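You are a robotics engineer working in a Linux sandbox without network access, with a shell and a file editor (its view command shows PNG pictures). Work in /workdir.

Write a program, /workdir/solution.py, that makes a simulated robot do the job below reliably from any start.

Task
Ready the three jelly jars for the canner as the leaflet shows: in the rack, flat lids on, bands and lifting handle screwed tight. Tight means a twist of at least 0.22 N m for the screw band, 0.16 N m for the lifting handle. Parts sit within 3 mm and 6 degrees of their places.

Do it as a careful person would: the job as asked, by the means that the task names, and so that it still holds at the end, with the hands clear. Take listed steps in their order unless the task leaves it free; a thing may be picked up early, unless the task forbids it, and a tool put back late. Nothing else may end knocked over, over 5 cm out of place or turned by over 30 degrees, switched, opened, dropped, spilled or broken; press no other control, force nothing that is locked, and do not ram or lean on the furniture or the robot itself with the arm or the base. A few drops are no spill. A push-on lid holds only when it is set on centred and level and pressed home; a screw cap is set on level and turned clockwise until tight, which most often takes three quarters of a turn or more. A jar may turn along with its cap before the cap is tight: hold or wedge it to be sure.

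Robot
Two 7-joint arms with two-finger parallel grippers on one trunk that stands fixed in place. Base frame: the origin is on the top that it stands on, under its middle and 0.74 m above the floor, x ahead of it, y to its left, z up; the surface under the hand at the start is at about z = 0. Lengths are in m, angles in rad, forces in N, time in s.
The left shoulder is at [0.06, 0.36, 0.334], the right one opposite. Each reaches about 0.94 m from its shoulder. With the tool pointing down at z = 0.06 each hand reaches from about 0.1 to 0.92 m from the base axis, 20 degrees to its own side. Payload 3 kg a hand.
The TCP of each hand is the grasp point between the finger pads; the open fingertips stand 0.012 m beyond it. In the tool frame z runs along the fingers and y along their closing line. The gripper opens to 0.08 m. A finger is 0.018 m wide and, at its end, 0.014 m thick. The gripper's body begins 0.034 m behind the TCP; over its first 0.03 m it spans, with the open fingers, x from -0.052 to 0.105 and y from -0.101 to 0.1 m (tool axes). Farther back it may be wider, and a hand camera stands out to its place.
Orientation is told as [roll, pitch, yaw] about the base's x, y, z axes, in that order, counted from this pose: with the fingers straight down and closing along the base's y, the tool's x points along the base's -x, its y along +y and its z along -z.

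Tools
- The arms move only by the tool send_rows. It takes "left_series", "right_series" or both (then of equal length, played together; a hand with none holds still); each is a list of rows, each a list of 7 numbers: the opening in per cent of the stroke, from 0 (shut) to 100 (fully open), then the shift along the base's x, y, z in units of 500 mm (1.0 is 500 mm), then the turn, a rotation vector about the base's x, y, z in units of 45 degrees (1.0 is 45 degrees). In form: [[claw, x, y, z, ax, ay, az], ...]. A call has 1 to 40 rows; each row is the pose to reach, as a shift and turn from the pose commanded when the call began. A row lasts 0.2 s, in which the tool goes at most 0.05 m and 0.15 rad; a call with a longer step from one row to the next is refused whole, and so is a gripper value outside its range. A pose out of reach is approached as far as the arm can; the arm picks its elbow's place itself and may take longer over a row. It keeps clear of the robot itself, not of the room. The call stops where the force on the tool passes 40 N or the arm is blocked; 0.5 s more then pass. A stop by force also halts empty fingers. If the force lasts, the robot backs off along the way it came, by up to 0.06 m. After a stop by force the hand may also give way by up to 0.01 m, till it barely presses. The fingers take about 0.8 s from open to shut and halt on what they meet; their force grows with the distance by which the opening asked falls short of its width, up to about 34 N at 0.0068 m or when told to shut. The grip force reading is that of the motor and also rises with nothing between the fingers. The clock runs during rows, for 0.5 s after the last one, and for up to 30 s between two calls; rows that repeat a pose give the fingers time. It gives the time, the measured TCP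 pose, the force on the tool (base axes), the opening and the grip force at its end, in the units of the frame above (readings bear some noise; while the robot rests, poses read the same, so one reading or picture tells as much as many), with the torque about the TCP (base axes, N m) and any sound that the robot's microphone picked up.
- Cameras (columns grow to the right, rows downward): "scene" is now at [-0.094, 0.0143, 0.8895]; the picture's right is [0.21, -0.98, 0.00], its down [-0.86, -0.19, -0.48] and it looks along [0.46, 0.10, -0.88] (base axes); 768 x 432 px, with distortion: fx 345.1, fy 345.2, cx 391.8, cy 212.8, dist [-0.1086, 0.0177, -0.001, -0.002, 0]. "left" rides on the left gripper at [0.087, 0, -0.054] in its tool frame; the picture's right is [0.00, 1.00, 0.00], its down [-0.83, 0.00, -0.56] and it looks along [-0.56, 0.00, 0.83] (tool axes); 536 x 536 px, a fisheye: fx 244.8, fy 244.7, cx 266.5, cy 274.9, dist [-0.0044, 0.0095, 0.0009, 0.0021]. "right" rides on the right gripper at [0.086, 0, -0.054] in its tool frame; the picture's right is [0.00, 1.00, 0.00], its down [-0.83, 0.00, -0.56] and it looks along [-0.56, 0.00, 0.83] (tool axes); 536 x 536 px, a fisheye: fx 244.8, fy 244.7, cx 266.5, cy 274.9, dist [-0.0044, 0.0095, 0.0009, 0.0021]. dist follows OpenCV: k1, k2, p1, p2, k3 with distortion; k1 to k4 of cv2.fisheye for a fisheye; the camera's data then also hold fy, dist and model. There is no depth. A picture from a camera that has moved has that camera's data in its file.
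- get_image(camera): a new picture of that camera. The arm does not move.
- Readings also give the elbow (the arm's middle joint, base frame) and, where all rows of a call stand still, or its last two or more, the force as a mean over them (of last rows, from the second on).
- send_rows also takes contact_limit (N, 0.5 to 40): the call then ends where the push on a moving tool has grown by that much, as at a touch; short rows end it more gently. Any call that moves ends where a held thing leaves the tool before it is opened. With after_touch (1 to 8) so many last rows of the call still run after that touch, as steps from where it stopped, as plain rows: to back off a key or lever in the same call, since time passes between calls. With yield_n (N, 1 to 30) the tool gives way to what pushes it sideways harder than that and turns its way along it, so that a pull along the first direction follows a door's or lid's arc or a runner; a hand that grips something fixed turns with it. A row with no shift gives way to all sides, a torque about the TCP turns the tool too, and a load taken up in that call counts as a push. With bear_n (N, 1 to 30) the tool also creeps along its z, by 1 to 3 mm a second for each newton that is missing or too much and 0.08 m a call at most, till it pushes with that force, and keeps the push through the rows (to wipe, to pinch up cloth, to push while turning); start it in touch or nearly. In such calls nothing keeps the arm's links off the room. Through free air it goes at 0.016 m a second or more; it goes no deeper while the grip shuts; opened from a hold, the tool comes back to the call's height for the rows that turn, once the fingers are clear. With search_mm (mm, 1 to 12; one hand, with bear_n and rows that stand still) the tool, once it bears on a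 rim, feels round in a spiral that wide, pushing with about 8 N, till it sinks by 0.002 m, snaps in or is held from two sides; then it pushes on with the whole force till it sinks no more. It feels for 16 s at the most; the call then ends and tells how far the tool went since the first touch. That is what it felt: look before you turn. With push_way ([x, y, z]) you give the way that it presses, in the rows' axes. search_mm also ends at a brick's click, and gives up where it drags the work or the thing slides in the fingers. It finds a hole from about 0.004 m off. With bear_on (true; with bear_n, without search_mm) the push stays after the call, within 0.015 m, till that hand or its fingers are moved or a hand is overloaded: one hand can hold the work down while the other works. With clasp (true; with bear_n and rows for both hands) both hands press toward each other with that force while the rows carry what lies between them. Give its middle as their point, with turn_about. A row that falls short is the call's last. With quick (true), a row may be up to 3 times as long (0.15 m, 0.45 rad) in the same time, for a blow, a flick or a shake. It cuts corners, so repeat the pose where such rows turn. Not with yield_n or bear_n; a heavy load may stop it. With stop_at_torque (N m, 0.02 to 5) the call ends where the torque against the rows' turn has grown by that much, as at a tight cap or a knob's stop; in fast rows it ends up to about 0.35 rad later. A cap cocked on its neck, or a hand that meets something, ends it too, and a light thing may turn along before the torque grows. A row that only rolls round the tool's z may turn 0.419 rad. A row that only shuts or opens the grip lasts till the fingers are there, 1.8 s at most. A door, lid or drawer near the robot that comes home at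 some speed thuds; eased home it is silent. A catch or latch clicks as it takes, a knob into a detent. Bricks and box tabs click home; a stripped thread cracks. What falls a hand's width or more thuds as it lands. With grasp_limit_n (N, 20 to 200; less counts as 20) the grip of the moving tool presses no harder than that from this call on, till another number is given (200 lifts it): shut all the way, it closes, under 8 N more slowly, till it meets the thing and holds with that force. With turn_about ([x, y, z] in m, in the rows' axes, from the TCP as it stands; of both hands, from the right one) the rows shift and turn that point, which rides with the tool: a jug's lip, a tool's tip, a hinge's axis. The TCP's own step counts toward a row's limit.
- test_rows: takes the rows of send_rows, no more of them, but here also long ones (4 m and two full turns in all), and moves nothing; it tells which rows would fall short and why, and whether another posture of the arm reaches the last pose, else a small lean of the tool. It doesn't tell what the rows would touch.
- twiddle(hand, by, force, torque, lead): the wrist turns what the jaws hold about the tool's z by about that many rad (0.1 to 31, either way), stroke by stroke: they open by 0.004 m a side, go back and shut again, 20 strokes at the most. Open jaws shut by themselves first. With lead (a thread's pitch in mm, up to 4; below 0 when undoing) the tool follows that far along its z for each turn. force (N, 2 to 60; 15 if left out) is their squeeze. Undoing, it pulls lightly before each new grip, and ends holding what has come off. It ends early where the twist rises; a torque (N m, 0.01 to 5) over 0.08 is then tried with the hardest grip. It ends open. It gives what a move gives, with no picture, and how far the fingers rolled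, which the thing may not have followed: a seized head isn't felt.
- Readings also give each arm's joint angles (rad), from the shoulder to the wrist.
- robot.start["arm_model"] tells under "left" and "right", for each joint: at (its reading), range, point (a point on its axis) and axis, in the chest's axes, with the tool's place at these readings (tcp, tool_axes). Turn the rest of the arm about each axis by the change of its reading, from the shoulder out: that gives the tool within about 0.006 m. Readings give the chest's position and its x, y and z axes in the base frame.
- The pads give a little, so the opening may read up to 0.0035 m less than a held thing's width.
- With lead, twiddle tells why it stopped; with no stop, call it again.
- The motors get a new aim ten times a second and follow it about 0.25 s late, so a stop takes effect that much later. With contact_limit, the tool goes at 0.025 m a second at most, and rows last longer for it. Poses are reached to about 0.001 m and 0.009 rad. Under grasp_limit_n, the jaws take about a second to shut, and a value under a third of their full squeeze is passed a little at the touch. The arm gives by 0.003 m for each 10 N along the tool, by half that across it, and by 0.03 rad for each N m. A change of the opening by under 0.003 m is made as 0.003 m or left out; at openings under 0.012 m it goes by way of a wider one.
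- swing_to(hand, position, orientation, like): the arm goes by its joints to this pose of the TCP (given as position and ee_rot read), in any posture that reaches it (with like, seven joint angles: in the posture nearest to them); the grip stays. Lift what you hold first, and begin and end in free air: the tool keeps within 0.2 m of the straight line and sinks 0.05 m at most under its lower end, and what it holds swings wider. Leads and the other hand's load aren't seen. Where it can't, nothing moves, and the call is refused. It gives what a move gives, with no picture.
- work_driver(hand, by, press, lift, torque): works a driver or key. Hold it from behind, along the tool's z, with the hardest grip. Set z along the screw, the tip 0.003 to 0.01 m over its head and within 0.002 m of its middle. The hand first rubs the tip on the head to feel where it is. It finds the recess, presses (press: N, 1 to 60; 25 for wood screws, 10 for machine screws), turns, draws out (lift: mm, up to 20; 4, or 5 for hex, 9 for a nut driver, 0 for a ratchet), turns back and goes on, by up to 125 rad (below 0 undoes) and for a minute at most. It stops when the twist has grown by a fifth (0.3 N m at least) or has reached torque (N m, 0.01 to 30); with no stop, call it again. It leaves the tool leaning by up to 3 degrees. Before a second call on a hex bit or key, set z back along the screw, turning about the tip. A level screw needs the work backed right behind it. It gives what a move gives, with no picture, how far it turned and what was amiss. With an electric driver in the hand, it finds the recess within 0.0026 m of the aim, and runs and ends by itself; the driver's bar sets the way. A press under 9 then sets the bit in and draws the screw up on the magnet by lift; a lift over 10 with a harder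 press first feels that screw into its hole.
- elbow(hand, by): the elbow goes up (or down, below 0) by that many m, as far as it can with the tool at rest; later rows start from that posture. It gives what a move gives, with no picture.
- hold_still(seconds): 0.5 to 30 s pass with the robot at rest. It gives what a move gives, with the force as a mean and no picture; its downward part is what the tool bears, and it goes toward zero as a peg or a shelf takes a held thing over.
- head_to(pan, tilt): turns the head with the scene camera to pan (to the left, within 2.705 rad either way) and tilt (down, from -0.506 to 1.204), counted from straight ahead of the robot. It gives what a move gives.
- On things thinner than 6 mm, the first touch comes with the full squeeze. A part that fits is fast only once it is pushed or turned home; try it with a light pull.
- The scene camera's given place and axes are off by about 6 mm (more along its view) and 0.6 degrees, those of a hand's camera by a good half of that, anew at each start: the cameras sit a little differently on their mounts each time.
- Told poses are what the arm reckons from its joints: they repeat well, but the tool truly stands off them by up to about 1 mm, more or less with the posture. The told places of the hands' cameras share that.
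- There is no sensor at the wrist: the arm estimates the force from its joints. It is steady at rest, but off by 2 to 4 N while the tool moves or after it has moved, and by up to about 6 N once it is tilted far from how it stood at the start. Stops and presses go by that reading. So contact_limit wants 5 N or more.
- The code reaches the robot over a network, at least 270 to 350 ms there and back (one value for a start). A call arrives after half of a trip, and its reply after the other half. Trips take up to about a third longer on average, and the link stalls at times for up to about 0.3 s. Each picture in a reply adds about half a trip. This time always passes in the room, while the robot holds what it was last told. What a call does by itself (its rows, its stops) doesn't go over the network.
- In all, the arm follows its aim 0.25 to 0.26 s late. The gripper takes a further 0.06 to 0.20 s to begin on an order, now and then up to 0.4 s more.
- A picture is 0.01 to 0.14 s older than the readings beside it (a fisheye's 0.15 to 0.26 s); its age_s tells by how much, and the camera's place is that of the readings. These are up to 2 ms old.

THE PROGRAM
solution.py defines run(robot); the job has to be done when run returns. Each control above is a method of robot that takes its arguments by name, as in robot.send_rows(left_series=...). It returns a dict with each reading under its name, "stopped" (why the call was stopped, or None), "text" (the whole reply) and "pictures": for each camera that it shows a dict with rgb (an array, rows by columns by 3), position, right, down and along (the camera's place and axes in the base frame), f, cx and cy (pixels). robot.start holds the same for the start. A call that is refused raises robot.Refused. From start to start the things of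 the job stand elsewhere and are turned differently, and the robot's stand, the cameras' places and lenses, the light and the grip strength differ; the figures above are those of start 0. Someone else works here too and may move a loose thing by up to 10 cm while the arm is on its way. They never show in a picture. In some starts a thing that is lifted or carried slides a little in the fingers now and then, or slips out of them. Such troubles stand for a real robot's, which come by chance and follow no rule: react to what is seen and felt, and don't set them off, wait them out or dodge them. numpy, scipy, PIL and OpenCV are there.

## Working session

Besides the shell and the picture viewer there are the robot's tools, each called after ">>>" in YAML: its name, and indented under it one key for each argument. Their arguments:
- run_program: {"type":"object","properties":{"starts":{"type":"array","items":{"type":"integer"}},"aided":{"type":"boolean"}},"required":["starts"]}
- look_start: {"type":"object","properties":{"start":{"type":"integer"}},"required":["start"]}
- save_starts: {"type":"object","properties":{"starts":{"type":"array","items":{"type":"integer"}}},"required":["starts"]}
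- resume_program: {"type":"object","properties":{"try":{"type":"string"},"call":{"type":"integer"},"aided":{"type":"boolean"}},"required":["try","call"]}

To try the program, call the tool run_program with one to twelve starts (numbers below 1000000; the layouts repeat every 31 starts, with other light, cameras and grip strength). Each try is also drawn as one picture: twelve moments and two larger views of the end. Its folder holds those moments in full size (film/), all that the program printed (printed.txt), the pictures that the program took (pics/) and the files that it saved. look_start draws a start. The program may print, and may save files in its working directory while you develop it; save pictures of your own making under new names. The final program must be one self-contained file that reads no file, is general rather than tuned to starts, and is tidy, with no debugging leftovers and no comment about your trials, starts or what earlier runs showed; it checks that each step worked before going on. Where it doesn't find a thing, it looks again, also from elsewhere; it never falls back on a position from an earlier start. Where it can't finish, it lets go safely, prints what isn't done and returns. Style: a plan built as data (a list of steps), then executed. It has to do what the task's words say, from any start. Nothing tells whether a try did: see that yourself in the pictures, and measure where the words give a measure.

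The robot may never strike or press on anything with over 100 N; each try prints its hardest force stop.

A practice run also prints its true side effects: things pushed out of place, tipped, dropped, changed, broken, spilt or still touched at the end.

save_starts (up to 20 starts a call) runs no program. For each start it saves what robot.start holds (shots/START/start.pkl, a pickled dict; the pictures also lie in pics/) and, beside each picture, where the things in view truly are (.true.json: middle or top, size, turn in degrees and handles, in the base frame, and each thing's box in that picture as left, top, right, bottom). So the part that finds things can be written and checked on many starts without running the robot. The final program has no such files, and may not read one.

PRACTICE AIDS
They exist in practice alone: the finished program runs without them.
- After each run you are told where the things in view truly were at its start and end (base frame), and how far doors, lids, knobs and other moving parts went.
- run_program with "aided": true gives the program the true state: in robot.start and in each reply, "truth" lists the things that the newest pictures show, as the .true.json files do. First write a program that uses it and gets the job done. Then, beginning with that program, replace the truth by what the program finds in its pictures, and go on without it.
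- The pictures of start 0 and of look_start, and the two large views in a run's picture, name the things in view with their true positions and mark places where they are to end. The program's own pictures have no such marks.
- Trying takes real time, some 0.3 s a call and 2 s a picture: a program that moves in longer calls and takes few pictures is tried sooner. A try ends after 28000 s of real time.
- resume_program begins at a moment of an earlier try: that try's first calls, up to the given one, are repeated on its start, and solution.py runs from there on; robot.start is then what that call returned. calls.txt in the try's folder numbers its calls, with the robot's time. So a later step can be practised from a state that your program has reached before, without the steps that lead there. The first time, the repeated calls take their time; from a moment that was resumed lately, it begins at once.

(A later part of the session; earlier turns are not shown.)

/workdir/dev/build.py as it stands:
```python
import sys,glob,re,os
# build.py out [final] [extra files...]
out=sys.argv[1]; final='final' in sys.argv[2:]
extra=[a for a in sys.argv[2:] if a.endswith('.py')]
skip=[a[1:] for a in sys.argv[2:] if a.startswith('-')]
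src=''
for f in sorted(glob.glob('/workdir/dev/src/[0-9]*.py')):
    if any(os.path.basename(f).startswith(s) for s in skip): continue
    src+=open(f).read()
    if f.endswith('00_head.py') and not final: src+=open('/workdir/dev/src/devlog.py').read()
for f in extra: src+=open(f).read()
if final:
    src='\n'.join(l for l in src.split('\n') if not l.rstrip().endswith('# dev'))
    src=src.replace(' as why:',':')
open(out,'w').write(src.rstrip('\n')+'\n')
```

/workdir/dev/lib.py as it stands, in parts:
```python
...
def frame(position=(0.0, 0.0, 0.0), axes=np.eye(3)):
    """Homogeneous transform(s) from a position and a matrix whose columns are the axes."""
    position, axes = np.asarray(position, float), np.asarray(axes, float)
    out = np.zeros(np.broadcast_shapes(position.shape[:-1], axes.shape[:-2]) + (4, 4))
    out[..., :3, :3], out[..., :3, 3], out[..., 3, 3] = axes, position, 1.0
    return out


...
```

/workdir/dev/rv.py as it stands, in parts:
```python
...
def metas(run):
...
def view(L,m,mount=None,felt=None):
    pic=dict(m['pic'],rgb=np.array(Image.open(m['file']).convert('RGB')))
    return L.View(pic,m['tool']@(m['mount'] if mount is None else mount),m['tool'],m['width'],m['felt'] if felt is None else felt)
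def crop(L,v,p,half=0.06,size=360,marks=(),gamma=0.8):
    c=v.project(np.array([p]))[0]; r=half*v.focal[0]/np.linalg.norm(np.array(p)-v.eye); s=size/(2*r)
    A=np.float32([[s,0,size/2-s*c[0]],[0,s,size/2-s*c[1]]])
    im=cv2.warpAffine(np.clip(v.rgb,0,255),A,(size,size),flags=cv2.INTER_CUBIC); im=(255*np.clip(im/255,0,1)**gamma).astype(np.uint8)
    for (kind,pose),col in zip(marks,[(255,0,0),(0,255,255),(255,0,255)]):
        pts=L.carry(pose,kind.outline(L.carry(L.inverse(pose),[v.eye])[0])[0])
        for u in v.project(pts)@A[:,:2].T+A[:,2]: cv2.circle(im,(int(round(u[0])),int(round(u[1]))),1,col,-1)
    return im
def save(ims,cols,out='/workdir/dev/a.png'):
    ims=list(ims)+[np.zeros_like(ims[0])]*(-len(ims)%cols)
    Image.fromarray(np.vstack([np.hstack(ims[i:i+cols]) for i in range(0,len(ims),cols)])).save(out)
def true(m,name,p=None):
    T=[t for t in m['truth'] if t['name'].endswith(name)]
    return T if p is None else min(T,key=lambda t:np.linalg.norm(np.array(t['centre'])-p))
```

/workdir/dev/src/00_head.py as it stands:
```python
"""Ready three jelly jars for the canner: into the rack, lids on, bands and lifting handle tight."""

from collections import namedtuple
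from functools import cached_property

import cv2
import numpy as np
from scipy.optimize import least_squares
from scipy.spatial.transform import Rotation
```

```bash
cd /workdir; python3 dev/build.py dev/lib.py; grep -n "placed? band" runs/023_start*/log.txt | sed 's/  */ /g' | awk '{print $1, $(NF-4), $(NF-2), $NF}' | tr '\n' ';' | cut -c1-5000; echo; sed -n 1054,1066p runs/023_start4/log.txt | grep picture; sed -n 1170,1180p runs/023_start4/log.txt | grep picture;  sed -n 1306,1316p runs/023_start4/log.txt | grep picture; sed -n 1433,1443p runs/023_start4/log.txt | grep picture; sed -n 296,304p runs/023_start9/log.txt | cut -c1-200
```

```text
runs/023_start0/log.txt:903: 0.77 0.86 1.7;runs/023_start0/log.txt:917: 0.55 0.55 0.4;runs/023_start0/log.txt:943: 0.55 0.56 0.8;runs/023_start0/log.txt:959: 0.78 0.85 1.6;runs/023_start0/log.txt:1006: 0.62 0.67 1.5;runs/023_start0/log.txt:1020: 0.70 0.80 2.0;runs/023_start0/log.txt:1039: 0.70 0.76 1.9;runs/023_start0/log.txt:1055: 0.74 0.77 1.2;runs/023_start0/log.txt:1104: 0.79 0.90 1.9;runs/023_start0/log.txt:1117: 0.54 0.58 1.8;runs/023_start0/log.txt:1137: 0.50 0.53 1.7;runs/023_start0/log.txt:1158: 0.83 0.85 0.7;runs/023_start1/log.txt:475: 0.73 0.80 1.4;runs/023_start1/log.txt:488: 0.83 0.90 1.4;runs/023_start1/log.txt:507: 0.31 0.34 5.9;runs/023_start24/log.txt:421: 0.70 0.79 1.5;runs/023_start24/log.txt:434: 0.82 0.88 1.4;runs/023_start24/log.txt:453: 0.81 0.86 1.2;runs/023_start24/log.txt:512: 0.86 0.85 0.6;runs/023_start24/log.txt:574: 0.64 0.64 0.5;runs/023_start24/log.txt:638: 0.60 0.61 0.8;runs/023_start24/log.txt:652: 0.62 0.66 1.6;runs/023_start24/log.txt:697: 0.76 0.85 1.5;runs/023_start24/log.txt:709: 0.82 0.88 1.5;runs/023_start24/log.txt:765: 0.89 0.90 0.6;runs/023_start24/log.txt:825: 0.68 0.77 2.3;runs/023_start24/log.txt:851: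 0.54 0.58 1.9;runs/023_start24/log.txt:865: 0.46 0.51 1.8;runs/023_start24/log.txt:970: 0.80 0.85 1.1;runs/023_start24/log.txt:984: 0.89 0.93 1.2;runs/023_start24/log.txt:1005: 0.88 0.92 1.0;runs/023_start24/log.txt:1023: 0.85 0.90 1.3;runs/023_start24/log.txt:1041: 0.85 0.91 1.3;runs/023_start24/log.txt:1059: 0.88 0.92 1.0;runs/023_start24/log.txt:1077: 0.88 0.93 1.0;runs/023_start24/log.txt:1095: 0.90 0.93 1.0;runs/023_start24/log.txt:1113: 0.89 0.93 1.2;runs/023_start24/log.txt:1131: 0.88 0.92 1.0;runs/023_start24/log.txt:1149: 0.88 0.92 1.0;runs/023_start24/log.txt:1167: 0.89 0.92 1.0;runs/023_start24/log.txt:1185: 0.89 0.93 1.0;runs/023_start24/log.txt:1206: 0.59 0.63 1.7;runs/023_start24/log.txt:1237: 0.53 0.59 2.5;runs/023_start24/log.txt:1251: 0.53 0.60 2.8;runs/023_start4/log.txt:933: 0.76 0.79 1.1;runs/023_start4/log.txt:947: 0.83 0.86 0.8;runs/023_start4/log.txt:965: 0.78 0.80 0.9;runs/023_start4/log.txt:993: 0.79 0.80 0.7;runs/023_start4/log.txt:1064: 0.43 0.45 1.1;runs/023_start4/log.txt:1115: 0.42 0.44 1.5;runs/023_start4/log.txt:1164: 0.45 0.47 1.1;runs/023_start4/log.txt:1178: 0.41 0.43 1.3;runs/023_start4/log.txt:1263: 0.50 0.52 1.5;runs/023_start4/log.txt:1275: 0.80 0.83 1.2;runs/023_start4/log.txt:1293: 0.76 0.81 1.5;runs/023_start4/log.txt:1314: 0.39 0.38 2.9;runs/023_start4/log.txt:1400: 0.71 0.77 1.4;runs/023_start4/log.txt:1415: 0.86 0.88 0.7;runs/023_start4/log.txt:1441: 0.24 0.24 2.8;runs/023_start9/log.txt:529: 0.79 0.88 1.5;runs/023_start9/log.txt:541: 0.63 0.65 1.7;runs/023_start9/log.txt:566: 0.64 0.65 0.9;runs/023_start9/log.txt:582: 0.74 0.81 1.3;runs/023_start9/log.txt:629: 0.64 0.66 1.6;runs/023_start9/log.txt:641: 0.72 0.76 1.3;runs/023_start9/log.txt:659: 0.67 0.71 1.0;runs/023_start9/log.txt:684: 0.62 0.71 2.0;runs/023_start9/log.txt:743: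 0.60 0.63 1.6;runs/023_start9/log.txt:804: 0.67 0.72 1.4;runs/023_start9/log.txt:874: 0.57 0.60 1.5;runs/023_start9/log.txt:888: 0.57 0.61 1.7;runs/023_start9/log.txt:1057: 0.70 0.83 1.7;runs/023_start9/log.txt:1125: 0.56 0.61 2.2;runs/023_start9/log.txt:1144: 0.53 0.60 2.4;runs/023_start9/log.txt:1167: 0.56 0.60 2.2;runs/023_start9/log.txt:1181: 0.67 0.70 1.2;

  #419 picture left
  #449 picture left
  #504 picture right
  #549 picture right
  #109 l 215.6 [0.3553, -0.0607, 0.0753] [-0.002, -0.005, -1.578] F [-1.6, 1.4, 7.9] Tz 0.01 w 0.0473 q [0.9, 0.37, 0.05, 2.34, -0.04, 0.42, -0.59] 
     high -0.0002
  #110 l 217.4 [0.3553, -0.0608, 0.0752] [-0.002, -0.003, -1.576] F [0.4, 0.1, 0.2] Tz -0.01 w 0.0612 q [0.9, 0.37, 0.05, 2.34, -0.04, 0.42, -0.59] 
  #111 l 218.9 [0.3544, -0.0595, 0.1123] [-0.002, -0.003, -1.576] F [0.2, 0.1, -0.6] Tz 0.08 w 0.0612 q [0.89, 0.28, 0.06, 2.36, -0.03, 0.5, -0.6] 
  #112 l 220.2 [0.3546, -0.0594, 0.1327] [-0.002, -0.003, -1.576] F [1.0, -1.8, 1.7] Tz 0.14 w 0.0612 q [0.89, 0.23, 0.07, 2.36, -0.02, 0.55, -0.6] 
  #113 picture left
     placed? lid off [ 1.2 -0.7] moved [0.5086 0.1049] score 0.64 tipped 0.81 tilt 4.0
       ERR lid [ 0.8 -0.   0. ] tilt 0.0 true 0 [0.355, -0.061, 0.065] -65.0
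TROUBLE the lid does not sit in its place
```

```bash
cd /workdir; cat > dev/t_band.py <<'E'
import sys; sys.path.insert(0,'/workdir/dev')
import numpy as np, lib as L, rv
ims=[]
for run,ns in (('023_start4',(419,449,504,549)),('023_start24',()),):
    M=rv.metas(run)
    for n in ns:
        m=M[n]; v=rv.view(L,m); t=rv.true(m,'band',m['tool'][:3,3]); p=np.array(t['centre'])
        ims.append(rv.crop(L,v,p,0.05,400,[(L.BAND,L.frame(p))])); print(n,t['centre'],t['tilt'])
M=rv.metas('023_start9'); m=M[113]; v=rv.view(L,m); t=rv.true(m,'lid',m['tool'][:3,3]); p=np.array(t['centre']); ims.append(rv.crop(L,v,p,0.05,400,[(L.LID,L.frame(p))]))
M=rv.metas('023_start4'); m=M[[k for k in M if 360<k<372][-1]]; v=rv.view(L,m); t=rv.true(m,'band',m['tool'][:3,3]); p=np.array(t['centre']); ims.append(rv.crop(L,v,p,0.05,400,[(L.BAND,L.frame(p))]))
rv.save(ims,3)
E
python3 dev/t_band.py
```

```text
419 [0.413, 0.204, 0.062] 0
449 [0.414, 0.203, 0.062] 0
504 [0.34, 0.259, 0.062] 0
549 [0.344, 0.203, 0.049] 69
```

View /workdir/dev/a.png

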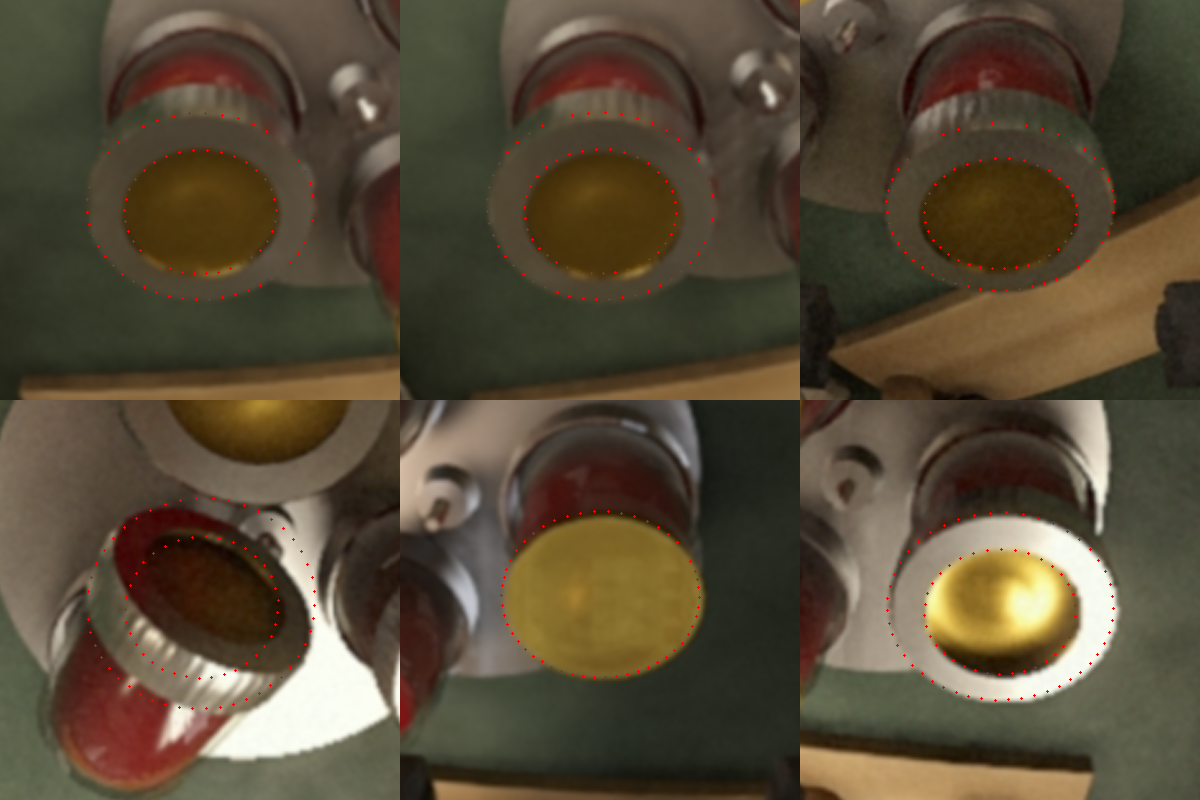

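```bash
cd /workdir; ls runs/023_start24 runs/025_start1; cat runs/023_start24/printed.txt | tail -30; tail -5 runs/023_start24/calls.txt | cut -c1-200; ls dev/*.py dev/*.sh; ls -la *.md notes* 2>/dev/null
```

```text
runs/023_start24:
calls.txt
film
film.png
log.txt
pics
printed.txt
solution.py
views.pkl

runs/025_start1:
calls.txt
film
film.png
log.txt
printed.txt
solution.py
Trying again: turning the band was stopped: stopped in row 22 (right hand): the force on the tool passed its limit at 40 N (the readings are from after the stop); the commanded pose is now the measured one
Trying again: turning the band was stopped: stopped in row 5 (right hand): the force on the tool passed its limit at 40 N (the readings are from after the stop); the commanded pose is now the measured one
Trying again: turning the band was stopped: stopped in row 31 (left hand): the force on the tool passed its limit at 40 N (the readings are from after the stop); the commanded pose is now the measured one
Trying again: turning the band was stopped: stopped in row 8 (right hand): the force on the tool passed its limit at 40 N (the readings are from after the stop); the commanded pose is now the measured one
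Trying again: turning the band was stopped: stopped in row 20 (right hand): the force on the tool passed its limit at 40 N (the readings are from after the stop); the commanded pose is now the measured one
Trying again: the right arm has no way to put the band down
Trying again: the right arm has no way to put the band down
The jars are ready for the canner.
590 1265.2 s get_image
591 1268.9 s swing_to
592 1269.2 s get_image
593 1271.5 s send_rows
594 1274.5 s swing_to
dev/build.py
dev/common.py
dev/data.py
dev/dry.sh
dev/e1.py
dev/fake.py
dev/kin.py
dev/lg.sh
dev/lib.py
dev/mont.py
dev/old_survey_solution.py
dev/rv.py
dev/sheet.py
dev/slip.py
dev/sol_023.py
dev/solution_020.py
dev/survey.py
dev/t1.py
dev/t2.py
dev/t3.py
dev/t4.py
dev/t5.py
dev/t_band.py
dev/th.py
dev/th2.py
dev/xlib.py
```

```bash
cd /workdir; cat runs/025_start1/log.txt | cut -c1-260 | head -90; echo; cat runs/024_start1/log.txt | cut -c1-260 | head -70
```

```text
rows right 382.1 [0.4052, -0.1106, 0.0742] [0.002, -0.007, -2.176] F [-0.5, -1.4, 0.1] T [0.13, 0.07, 0.15] w 0.0554 23.7 
       jar y-10 band y-56 z0.068 rel 314 [([0.352, -0.11, 0.013], 0), ([0.405, -0.111, 0.034], 0)] [ 0.6   0.22  0.03  2.63 -0.03  0.3  -3.46]
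rows right 386.6 [0.4055, -0.1098, 0.0695] [0.005, -0.002, -1.091] F [-1.4, -1.2, 7.6] T [0.2, 0.13, 0.14] w 0.0554 23.9 
       jar y-19 band y7 z0.064 rel 26 [([0.353, -0.11, 0.013], 0), ([0.406, -0.11, 0.034], 0)] [ 1.48  0.34 -0.73  2.59  0.67  0.36  1.24]
rows right 388.6 [0.4054, -0.1099, 0.0695] [0.004, -0.004, -1.091] F [-0.5, -2.2, -1.1] T [0.22, -0.05, 0.15] w 0.0703 0.1 
       jar y-18 band y7 z0.064 rel 25 [([0.353, -0.11, 0.013], 0), ([0.404, -0.111, 0.034], 0)] [ 1.49  0.34 -0.73  2.59  0.67  0.36  1.24]
rows right 391.4 [0.405, -0.11, 0.0673] [0.0, 0.0, 2.516] F [0.4, -2.5, -0.3] T [0.16, 0.13, 0.15] w 0.0703 0.2 
       jar y-18 band y7 z0.064 rel 25 [([0.353, -0.11, 0.013], 0), ([0.404, -0.111, 0.034], 0)] [ 0.71  0.24 -0.07  2.63  0.06  0.28 -1.93]
rows right 393.1 [0.405, -0.1101, 0.0672] [0.0, -0.002, 2.508] F [-0.1, -2.5, -0.6] T [0.26, 0.1, 0.18] w 0.0554 24.3 
       jar y-18 band y7 z0.064 rel 25 [([0.353, -0.11, 0.013], 0), ([0.405, -0.11, 0.034], 0)] [ 0.7   0.24 -0.07  2.63  0.06  0.27 -1.93]
rows right 395.6 [0.4051, -0.1103, 0.0655] [0.005, -0.002, 0.408] F [-4.2, -1.2, 6.9] T [-0.06, 0.19, 0.13] w 0.0554 24.3 
       jar y-24 band y-113 z0.063 rel 271 [([0.353, -0.11, 0.013], 0), ([0.406, -0.11, 0.034], 1)] [ 1.1   0.27 -0.39  2.62  0.38  0.29 -0.06]
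rows right 397.4 [0.406, -0.1097, 0.063] [0.005, -0.009, 0.407] F [-5.1, -2.3, 22.3] T [-0.16, 0.2, 0.09] w 0.0557 24.4 
       jar y-25 band y-113 z0.062 rel 272 [([0.353, -0.11, 0.013], 0), ([0.406, -0.11, 0.034], 0)] [ 1.09  0.28 -0.38  2.62  0.4   0.28 -0.07]
rows right 398.9 [0.406, -0.1096, 0.0629] [0.005, -0.009, 0.407] F [-5.6, -2.0, 23.2] T [-0.18, 0.19, 0.1] w 0.0557 23.7 
       jar y-25 band y-113 z0.062 rel 272 [([0.353, -0.11, 0.013], 0), ([0.406, -0.11, 0.034], 0)] [ 1.09  0.28 -0.38  2.62  0.4   0.28 -0.07]
rows right 400.7 [0.4061, -0.1094, 0.0626] [0.002, -0.011, 0.213] F [-7.3, -4.5, 23.9] T [0.07, 0.05, 0.15] w 0.0557 23.8 
       jar y-25 band y-124 z0.062 rel 261 [([0.353, -0.11, 0.013], 0), ([0.406, -0.11, 0.034], 0)] [ 1.13  0.29 -0.42  2.61  0.42  0.28  0.11]
rows right 402.5 [0.4062, -0.1094, 0.0625] [0.002, -0.007, 0.01] F [-6.6, -3.9, 23.5] T [-0.12, -0.07, 0.12] w 0.0554 23.8 
       jar y-25 band y-136 z0.062 rel 249 [([0.353, -0.11, 0.013], 0), ([0.406, -0.11, 0.034], 0)] [ 1.18  0.3  -0.46  2.61  0.46  0.29  0.28]
rows right 404.4 [0.406, -0.1094, 0.0622] [0.002, -0.007, -0.192] F [-6.4, -2.9, 25.0] T [-0.04, 0.13, 0.11] w 0.0554 24.2 
       jar y-25 band y-147 z0.062 rel 238 [([0.353, -0.11, 0.013], 0), ([0.406, -0.11, 0.034], 0)] [ 1.22  0.3  -0.49  2.6   0.49  0.3   0.46]
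rows right 406.2 [0.406, -0.1094, 0.062] [0.001, -0.005, -0.389] F [-8.5, -2.4, 24.8] T [-0.12, -0.14, 0.13] w 0.0554 23.8 
       jar y-25 band y-159 z0.062 rel 226 [([0.353, -0.11, 0.013], 0), ([0.406, -0.109, 0.034], 0)] [ 1.26  0.31 -0.52  2.6   0.53  0.3   0.64]
rows right 408.0 [0.406, -0.1092, 0.0618] [0.0, -0.005, -0.589] F [-6.1, -3.8, 25.7] T [0.12, 0.07, 0.28] w 0.0554 23.8 
       jar y-27 band y-170 z0.061 rel 217 [([0.353, -0.11, 0.013], 0), ([0.406, -0.109, 0.034], 0)] [ 1.3   0.32 -0.56  2.6   0.56  0.31  0.81]
rows right 409.9 [0.406, -0.1094, 0.0617] [0.0, -0.005, -0.786] F [-7.2, -3.0, 25.7] T [-0.18, -0.01, 0.24] w 0.0554 24.2 
       jar y-37 band y179 z0.061 rel 216 [([0.353, -0.11, 0.013], 0), ([0.406, -0.109, 0.034], 0)] [ 1.34  0.33 -0.59  2.59  0.59  0.32  0.99]
rows right 412.3 [0.4058, -0.1094, 0.0619] [0.0, -0.005, -0.791] F [-2.2, -1.6, -0.5] T [0.15, -0.3, 0.1] w 0.0706 0.0 
       jar y-38 band y178 z0.062 rel 216 [([0.353, -0.11, 0.013], 0), ([0.406, -0.109, 0.034], 0)] [ 1.34  0.33 -0.6   2.59  0.59  0.32  0.99]
move right 414.0 [0.406, -0.1104, 0.1239] [0.0, -0.005, -0.791] F [-1.4, -0.5, 0.2] T [0.11, -0.06, -0.03] w 0.0706 0.0 
       jar y-38 band y178 z0.062 rel 216 [([0.353, -0.11, 0.013], 0), ([0.406, -0.109, 0.034], 0)] [ 1.55  0.1  -0.89  2.64  0.18  0.44  1.29]

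rows right 382.1 [0.4052, -0.1106, 0.0742] [0.002, -0.007, -2.176] F [-0.5, -1.4, 0.1] T [0.13, 0.07, 0.15] w 0.0554 23.7 
   T rack [0.352, -0.11, 0.013] y-90 t0 | lid [0.405, -0.112, 0.065] y-71 t0 | jar [0.405, -0.111, 0.034] y-10 t0 | band [0.405, -0.111, 0.068] y-56 t0
rows right 384.0 [0.4064, -0.1097, 0.0733] [0.012, 0.0, -2.178] F [-7.0, -4.3, 27.1] T [0.07, -0.2, 0.0] w 0.0554 24.1 
   T rack [0.352, -0.11, 0.013] y-90 t0 | lid [0.406, -0.111, 0.065] y-71 t1 | jar [0.405, -0.111, 0.034] y-11 t1 | band [0.406, -0.11, 0.068] y-55 t1
rows right 390.6 [0.4053, -0.1087, 0.0637] [-0.002, -0.006, -1.087] F [-9.0, 0.6, 24.6] T [-0.08, 0.05, 0.16] w 0.0554 23.6 
   T rack [0.353, -0.11, 0.013] y-90 t0 | lid [0.406, -0.11, 0.065] y-73 t0 | jar [0.406, -0.11, 0.034] y-13 t0 | band [0.406, -0.11, 0.064] y9 t0
   T rack [0.353, -0.11, 0.013] y-90 t0 | lid [0.406, -0.11, 0.065] y-73 t0 | jar [0.406, -0.11, 0.034] y-13 t0 | band [0.406, -0.11, 0.064] y9 t0
rows right 393.4 [0.4053, -0.1085, 0.0634] [0.002, -0.005, -1.089] F [2.3, 0.0, -4.0] T [0.02, 0.1, 0.12] w 0.0701 0.1 
   T rack [0.353, -0.11, 0.013] y-90 t0 | lid [0.399, -0.113, 0.067] y-74 t5 | jar [0.402, -0.111, 0.036] y-13 t5 | band [0.4, -0.113, 0.066] y9 t5
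   T rack [0.353, -0.11, 0.013] y-90 t0 | lid [0.399, -0.113, 0.067] y-74 t5 | jar [0.402, -0.111, 0.036] y-13 t5 | band [0.4, -0.113, 0.066] y9 t5
   T rack [0.353, -0.11, 0.013] y-90 t0 | lid [0.399, -0.113, 0.067] y-74 t5 | jar [0.402, -0.111, 0.036] y-13 t5 | band [0.4, -0.113, 0.066] y9 t5
move right 396.0 [0.4056, -0.1107, 0.1258] [0.0, -0.005, -1.089] F [0.3, -0.6, -1.1] T [0.0, 0.04, -0.06] w 0.0703 0.1 
   T rack [0.353, -0.11, 0.013] y-90 t0 | lid [0.435, -0.091, 0.049] y-69 t68 | jar [0.41, -0.106, 0.038] y-44 t69 | band [0.434, -0.091, 0.049] y-28 t69
   T rack [0.353, -0.11, 0.013] y-90 t0 | lid [0.435, -0.091, 0.049] y-69 t68 | jar [0.41, -0.106, 0.038] y-44 t69 | band [0.434, -0.091, 0.049] y-28 t69
   T rack [0.353, -0.11, 0.013] y-90 t0 | jar [0.41, -0.106, 0.038] y-44 t69 | band [0.434, -0.091, 0.049] y-28 t69
swing right 401.4 [0.3918, -0.1106, 0.1111] [0.07, 0.009, 1.54] F [-1.0, -0.8, 0.4] T [0.14, -0.03, 0.12] w 0.0703 0.0 
   T rack [0.353, -0.11, 0.013] y-90 t0 | jar [0.41, -0.106, 0.038] y-44 t69 | band [0.434, -0.091, 0.049] y-28 t69
   T rack [0.353, -0.11, 0.013] y-90 t0 | jar [0.41, -0.106, 0.038] y-44 t69 | band [0.434, -0.091, 0.049] y-28 t69
   T rack [0.353, -0.11, 0.013] y-90 t0 | jar [0.41, -0.106, 0.038] y-44 t69 | band [0.434, -0.091, 0.049] y-28 t69
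swing right 406.9 [0.4049, -0.1083, 0.1405] [-0.004, 0.0, -2.102] F [-0.5, -0.1, -1.0] T [-0.01, -0.01, 0.14] w 0.0703 0.0 
   T rack [0.353, -0.11, 0.013] y-90 t0 | jar [0.41, -0.106, 0.038] y-44 t69 | band [0.434, -0.091, 0.049] y-28 t69
   T rack [0.353, -0.11, 0.013] y-90 t0 | lid [0.435, -0.091, 0.049] y-69 t68 | jar [0.41, -0.106, 0.038] y-44 t69 | band [0.434, -0.091, 0.049] y-28 t69
```

```bash
cd /workdir; for r in runs/02[0-3]_start*; do echo "== $r"; grep -h "high\|over its place\|SLIP" $r/log.txt | sed 's/  */ /g' | awk '/over its/{printf "%s%s%s%s t%s: ", $2, $6,$7,$8, $(NF-6)} /SLIP/{printf "SLIP "} /high after/{printf "after %s; ", $NF} /high [-0-9]/{printf "%s | ", $NF}' | cut -c1-1200; echo; done
```

```text
== runs/020_start0
jar[-0.10.40.1] t0.4: 0.0004 | SLIP jar[-0.3-0.60.6] t0.4: 0.0011 | 

== runs/020_start15
SLIP jar[-0.20.1. t0.4: 0.0011 | SLIP jar[-0.10.2-2.6] t0.1: -0.0005 | SLIP jar[-3.8-0.6-0.6] t0.1: -0.0003 | lid[-0.5-1.20.2] t0.1: -0.0004 | lid[-0.4-0.90. t0.4: -0.0001 | lid[-0.2-0.-0.1] t0.3: -0.0003 | band[-1.-0.5-0. t0.3: -0.0007 | 

== runs/020_start24
jar[-0.90.5-0.1] t0.3: -0.0001 | SLIP jar[0.1-1.6 t0.2: 0.0052 | after 0.0005; jar[-1.-0.11. t0.2: 0.0008 | lid[-0.1-0.4-0.7] t0.1: 0.0008 | SLIP lid[0.2-1.2 t0.3: 0.0004 | SLIP lid[3.81.2 t0.3: -0.0014 | band[-0.60.80.3] t0.1: -0.0 | band[1.10.4 t0.4: 0.0 | 

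== runs/020_start6
jar[0.51.11.2] t0.0: 0.0012 | jar[0.1-1.1 t0.2: 0.0075 | after -0.0001; jar[0.0.50.4] t0.3: 0.0006 | SLIP lid[0.71.2 t0.4: 0.0013 | lid[0.10.90.2] t0.5: -0.0001 | lid[0.21.30.1] t0.4: 0.0014 | band[0.21.0.3] t0.1: 0.0001 | 

== runs/021_start0

== runs/022_start0

== runs/023_start0
jar[-0.30.20. t0.3: 0.0002 | jar[0.10.0.4] t0.4: 0.0003 | jar[-0.2-0.70.3] t0.2: -0.0003 | SLIP lid[1.9-0.5 t0.2: 0.0048 | after 0.0044; lid[1.90.51.2] t0.3: 0.0044 | after 0.0013; SLIP lid[-0.81.5-0.9] t0.1: 0.0001 | SLIP lid[0.61.50.5] t0.2: 0.0035 | after 0.0029; band[-0.-0.30.1] t0.3: -0.0 | band[-0.61.-0. t0.0: -0.0003 | band[0.3-0.4 t0.5: -0.0005 | handle[0.7-1.3 t0.1: 0.0 | 

== runs/023_start1
jar[1.20.1 t0.6: 0.0002 | jar[0.10.30. t0.4: -0.0004 | SLIP jar[-1.-0.2-0.5] t0.2: -0.0004 | SLIP lid[-1.-1.3-1.9] t0.4: -0.0012 | SLIP lid[-1.6-1.8-1.3] t0.2: -0.0017 | lid[-0.90.0.4] t0.0: 0.0001 | band[0.20.3 t0.0: -0.0003 | 

== runs/023_start18
SLIP jar[0.90.90.2] t0.3: 0.0004 | SLIP jar[-0.5-0.50. t0.3: 0.0003 | jar[-0.2-0.40.1] t0.1: 0.0001 | SLIP lid[0.40.10.8] t0.1: 0.0031 | after 0.0012; SLIP lid[-0.34.21.4] t0.2: 0.0058 | after 0.006; SLIP lid[-0.40.-0.9] t0.3: -0.0002 | 

== runs/023_start24
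jar[0.40.0.4] t0.4: 0.0002 | jar[1.0.2 t0.0: 0.0002 | jar[-1.50.1-0.5] t0.2: -0.0004 | lid[0.10.3 t0.1: 0.0011 | SLIP lid[0.10.8 t0.1: 0.0022 | SLIP lid[0.40.70.4] t0.2: 0.001 | band[-0.5-0.8-0.4] t0.1: -0.0002 | band[0.10.1 t0.5: -0.0002 | band[-0.8-0.60.1] t0.3: -0.0002 | handle[-1.61.6-1.9] t0.3: -0.0019 | 

== runs/023_start4
SLIP jar[-1.1-0.4-2.5] t0.2: -0.001 | SLIP SLIP SLIP SLIP jar[0.0.80.6] t0.3: 0.0017 | SLIP jar[0.-0.3 t0.1: 0.0 | SLIP lid[0.6-1.8 t0.1: 0.0014 | lid[0.50.60.1] t0.2: 0.0019 | lid[0.9-0.1 t0.4: 0.0021 | band[0.2-0.3 t0.0: 0.0001 | band[1.62.5 t0.1: -0.0009 | band[-0.7-0.2-0.3] t0.4: -0.0008 | 

== runs/023_start9
SLIP jar[-1.11.3-1.1] t0.2: 0.0002 | SLIP jar[0.1-0.3 t0.4: 0.0007 | SLIP jar[-0.40.50.5] t0.1: 0.0004 | lid[-0.20.-0.1] t0.2: -0.0002 | lid[-0.20.2-0.9] t0.3: -0.0011 | SLIP lid[1.2-1.9 t0.1: -0.0015 | lid[0.1-0.4 t0.3: -0.0002 | SLIP band[0.21.42.2] t0.4: 0.0024 | band[-1.2-0.2. t0.2: 0.0059 | after 0.001; SLIP band[-0.8-0.40.1] t0.0: 0.0002 | SLIP SLIP 
```

```bash
cd /workdir; cat dev/fake.py
```

```text
"""kinematic stand-in for the robot with perception stubs, for dry runs of the planner"""
import sys,time; sys.path.insert(0,'/workdir/dev')
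from common import *
import lib as S
from lib import *
class Fake:
    class Refused(Exception): pass
    def __init__(s,n):
        s.start=start(n); s.start['truth']=None; s.r=dict(s.start); s.r['text']=''; s.n=0; s.job=None
        s.C={h:Chain(s.start['arm_model'][h],np.array(s.start['chest position'])) for h in('left','right')}
    def put(s,h,T,q,dt,stopped=None):
        s.r=dict(s.r); s.r[h+'_position']=T[:3,3].tolist(); s.r[h+'_ee_rot']=Rotation.from_matrix(T[:3,:3]@TOOL_DOWN).as_euler('xyz').tolist(); s.r[h+'_joint angles']=list(q); s.n+=1; S._T['n']=0
        s.r['clock']+=dt+.9; s.r['stopped']=stopped; return s.r
    def swing_to(s,hand,position,orientation,like):
        dt=1+1.2*np.abs(np.array(like)-s.r[hand+'_joint angles']).max()
        return s.put(hand,frame(position,Rotation.from_euler('xyz',orientation).as_matrix()@TOOL_DOWN),like,dt)
    def send_rows(s,**k):
        h='left' if 'left_series' in k else 'right'; q=np.array(s.r[h+'_joint angles']); stopped=None
        T=T0=frame(s.r[h+'_position'],Rotation.from_euler('xyz',s.r[h+'_ee_rot']).as_matrix()@TOOL_DOWN)
        R=np.array(k[h+'_series']); assert 1<=len(R)<=40,len(R)
        for r in R:
            T1=frame(T0[:3,3]+r[1:4]*.5,Rotation.from_rotvec(r[4:]*np.pi/4).as_matrix()@T0[:3,:3])
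            q1=s.C[h].follow(q,T1)
            if q1 is None or s.C[h].margin(q1)<0: S.log('FAKE no ik'); print('no ik'); break
            q,T=q1,T1
            if 'stop_at_torque' in k:
                th=s.cur; 
                if s.job.world.turned[th.place]-r[6]*np.pi/4>th.kind.thread.turn: stopped='the torque grew'; break
        s.r[h+'_grip_width']=r[0]*0.0008 if r[0]>0 else s.w
        return s.put(h,T,q,.2*len(R),stopped)
def pose_of(t,kind,rng):
    tl=np.radians(t['tilt']); a=rng.uniform(0,6.28)
    if kind is HANDLE: a=np.radians(t['yaw'])+np.pi/2
    return along(np.array(t['centre']),[np.sin(tl)*np.cos(a),np.sin(tl)*np.sin(a),np.cos(tl)])
def dry(n):
    f=Fake(n); T=truth(n); rng=np.random.default_rng(n)
    g=lambda nm:[t for t in T if t['name'].endswith(nm)]
    def survey(job):
        w=job.world; lp=lambda t,d:level_pose(*t['centre'][:2],np.radians(t['yaw']+d))
        w.rack=lp(g('rack')[0],RACKYAW); w.far=w.rack[0,3]+0.38; w.left=w.rack[1,3]+.61
        w.leaflet=lp(g('leaflet')[0],90); w.boards={LID_BOARD:lp(g('lid board')[0],90)}
        if g('jar board'): w.boards[JAR_BOARD]=lp(g('jar board')[0],90)
        if w.things: raise Trouble('second survey')
        for kind in KINDS:
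            for t in g(kind.name):
                p=pose_of(t,kind,rng)
                if t['tilt'] and kind is not HANDLE:
                    P=[pose_of(t,kind,rng) for _ in range(60)]
                    p=max(P,key=lambda p:-abs(clearance(carry(p,kind.points()),w.ground()[1:])-0.0))
                if t['tilt'] and kind is HANDLE:
                    tl=np.radians(t['tilt']); V=[View(f.start['pictures']['scene'])]
                    P=[along(np.array(t['centre']),[np.sin(tl)*np.cos(a),np.sin(tl)*np.sin(a),np.cos(tl)]) for a in np.radians(t['yaw']+np.array([270,90] if n!=1 else [90]))]
                    p=max(P,key=lambda p:HANDLE.likeness(V,shifted(p,grid((-.008,0,.008),(-.008,0,.008),(0,)))).max())
                if ONLY and kind is not HANDLE:
                    k=len([x for x in w.things if x.kind is kind]); th=Thing(kind,frame((*carry(w.rack,CUPS)[k,:2],kind.thread.home if kind.thread else kind.seat)),[],1); th.place=k; w.tight[k]=True; w.things.append(th); continue
                w.things.append(Thing(kind,p,[],1))
        for lid in g('lid'): w.pedestals.append(Solid(frame(np.array(lid['centre']) * (1.0, 1.0, 0.0)), (0.017, PEDESTAL_TOP - 0.001)))
        job.overviews=[View(f.start['pictures']['scene'])]
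    Job.survey=survey; Job.look_again=lambda s,m:None
    Hand.look=lambda s:None
    def hold(s,thing,grip): s.held,s.held_width,s.grip=thing,s.width,grip
    Hand.hold=hold; Hand.follow_slip=lambda s,v:True
    Job.hover=lambda s,hand,move:(_hover(s,hand,move),1)[1]
    World.refine=lambda *a:None; World.locate_stack=World.still_placed=lambda *a:True; World.locate_rack=World.review_rack=lambda *a:None
    def shut(s,kind,height): f.w=kind.width(height); _shut(s,kind,height)
    Hand.shut_on=shut
    Hand.bear=lambda s,force,gap=0,**k: s.glide(shifted(s.pose,-gap*Z),0.0016)
    def gtt(s,thing,sense): f.cur=thing; return _gtt(s,thing,sense)
    Job.grasp_to_turn=gtt
    f.job=job=Job(f)
    plan=[st for st in PLAN if st.kind is HANDLE or st.place<len(g('jar'))]
    un=job.carry_out(plan)
    return f,[u.words for u in un]+[sum(1 for l in open(S._LOG[0].name) if l.startswith('PLAN'))]
_hover,_shut,_gtt=Job.hover,Hand.shut_on,Job.grasp_to_turn
RACKYAW=90
import os; ONLY=os.environ.get('ONLY')
if __name__=='__main__':
    import os; os.chdir('/tmp')
    for n in map(int,sys.argv[1:]):
        t=time.time(); S._LOG[:]=[open(f'/tmp/dry{n}.txt','w',buffering=1)]; f,un=dry(n); print(n,'calls',f.n,'clock',round(f.r['clock']),'cpu',round(time.time()-t,1),un,flush=True)
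```

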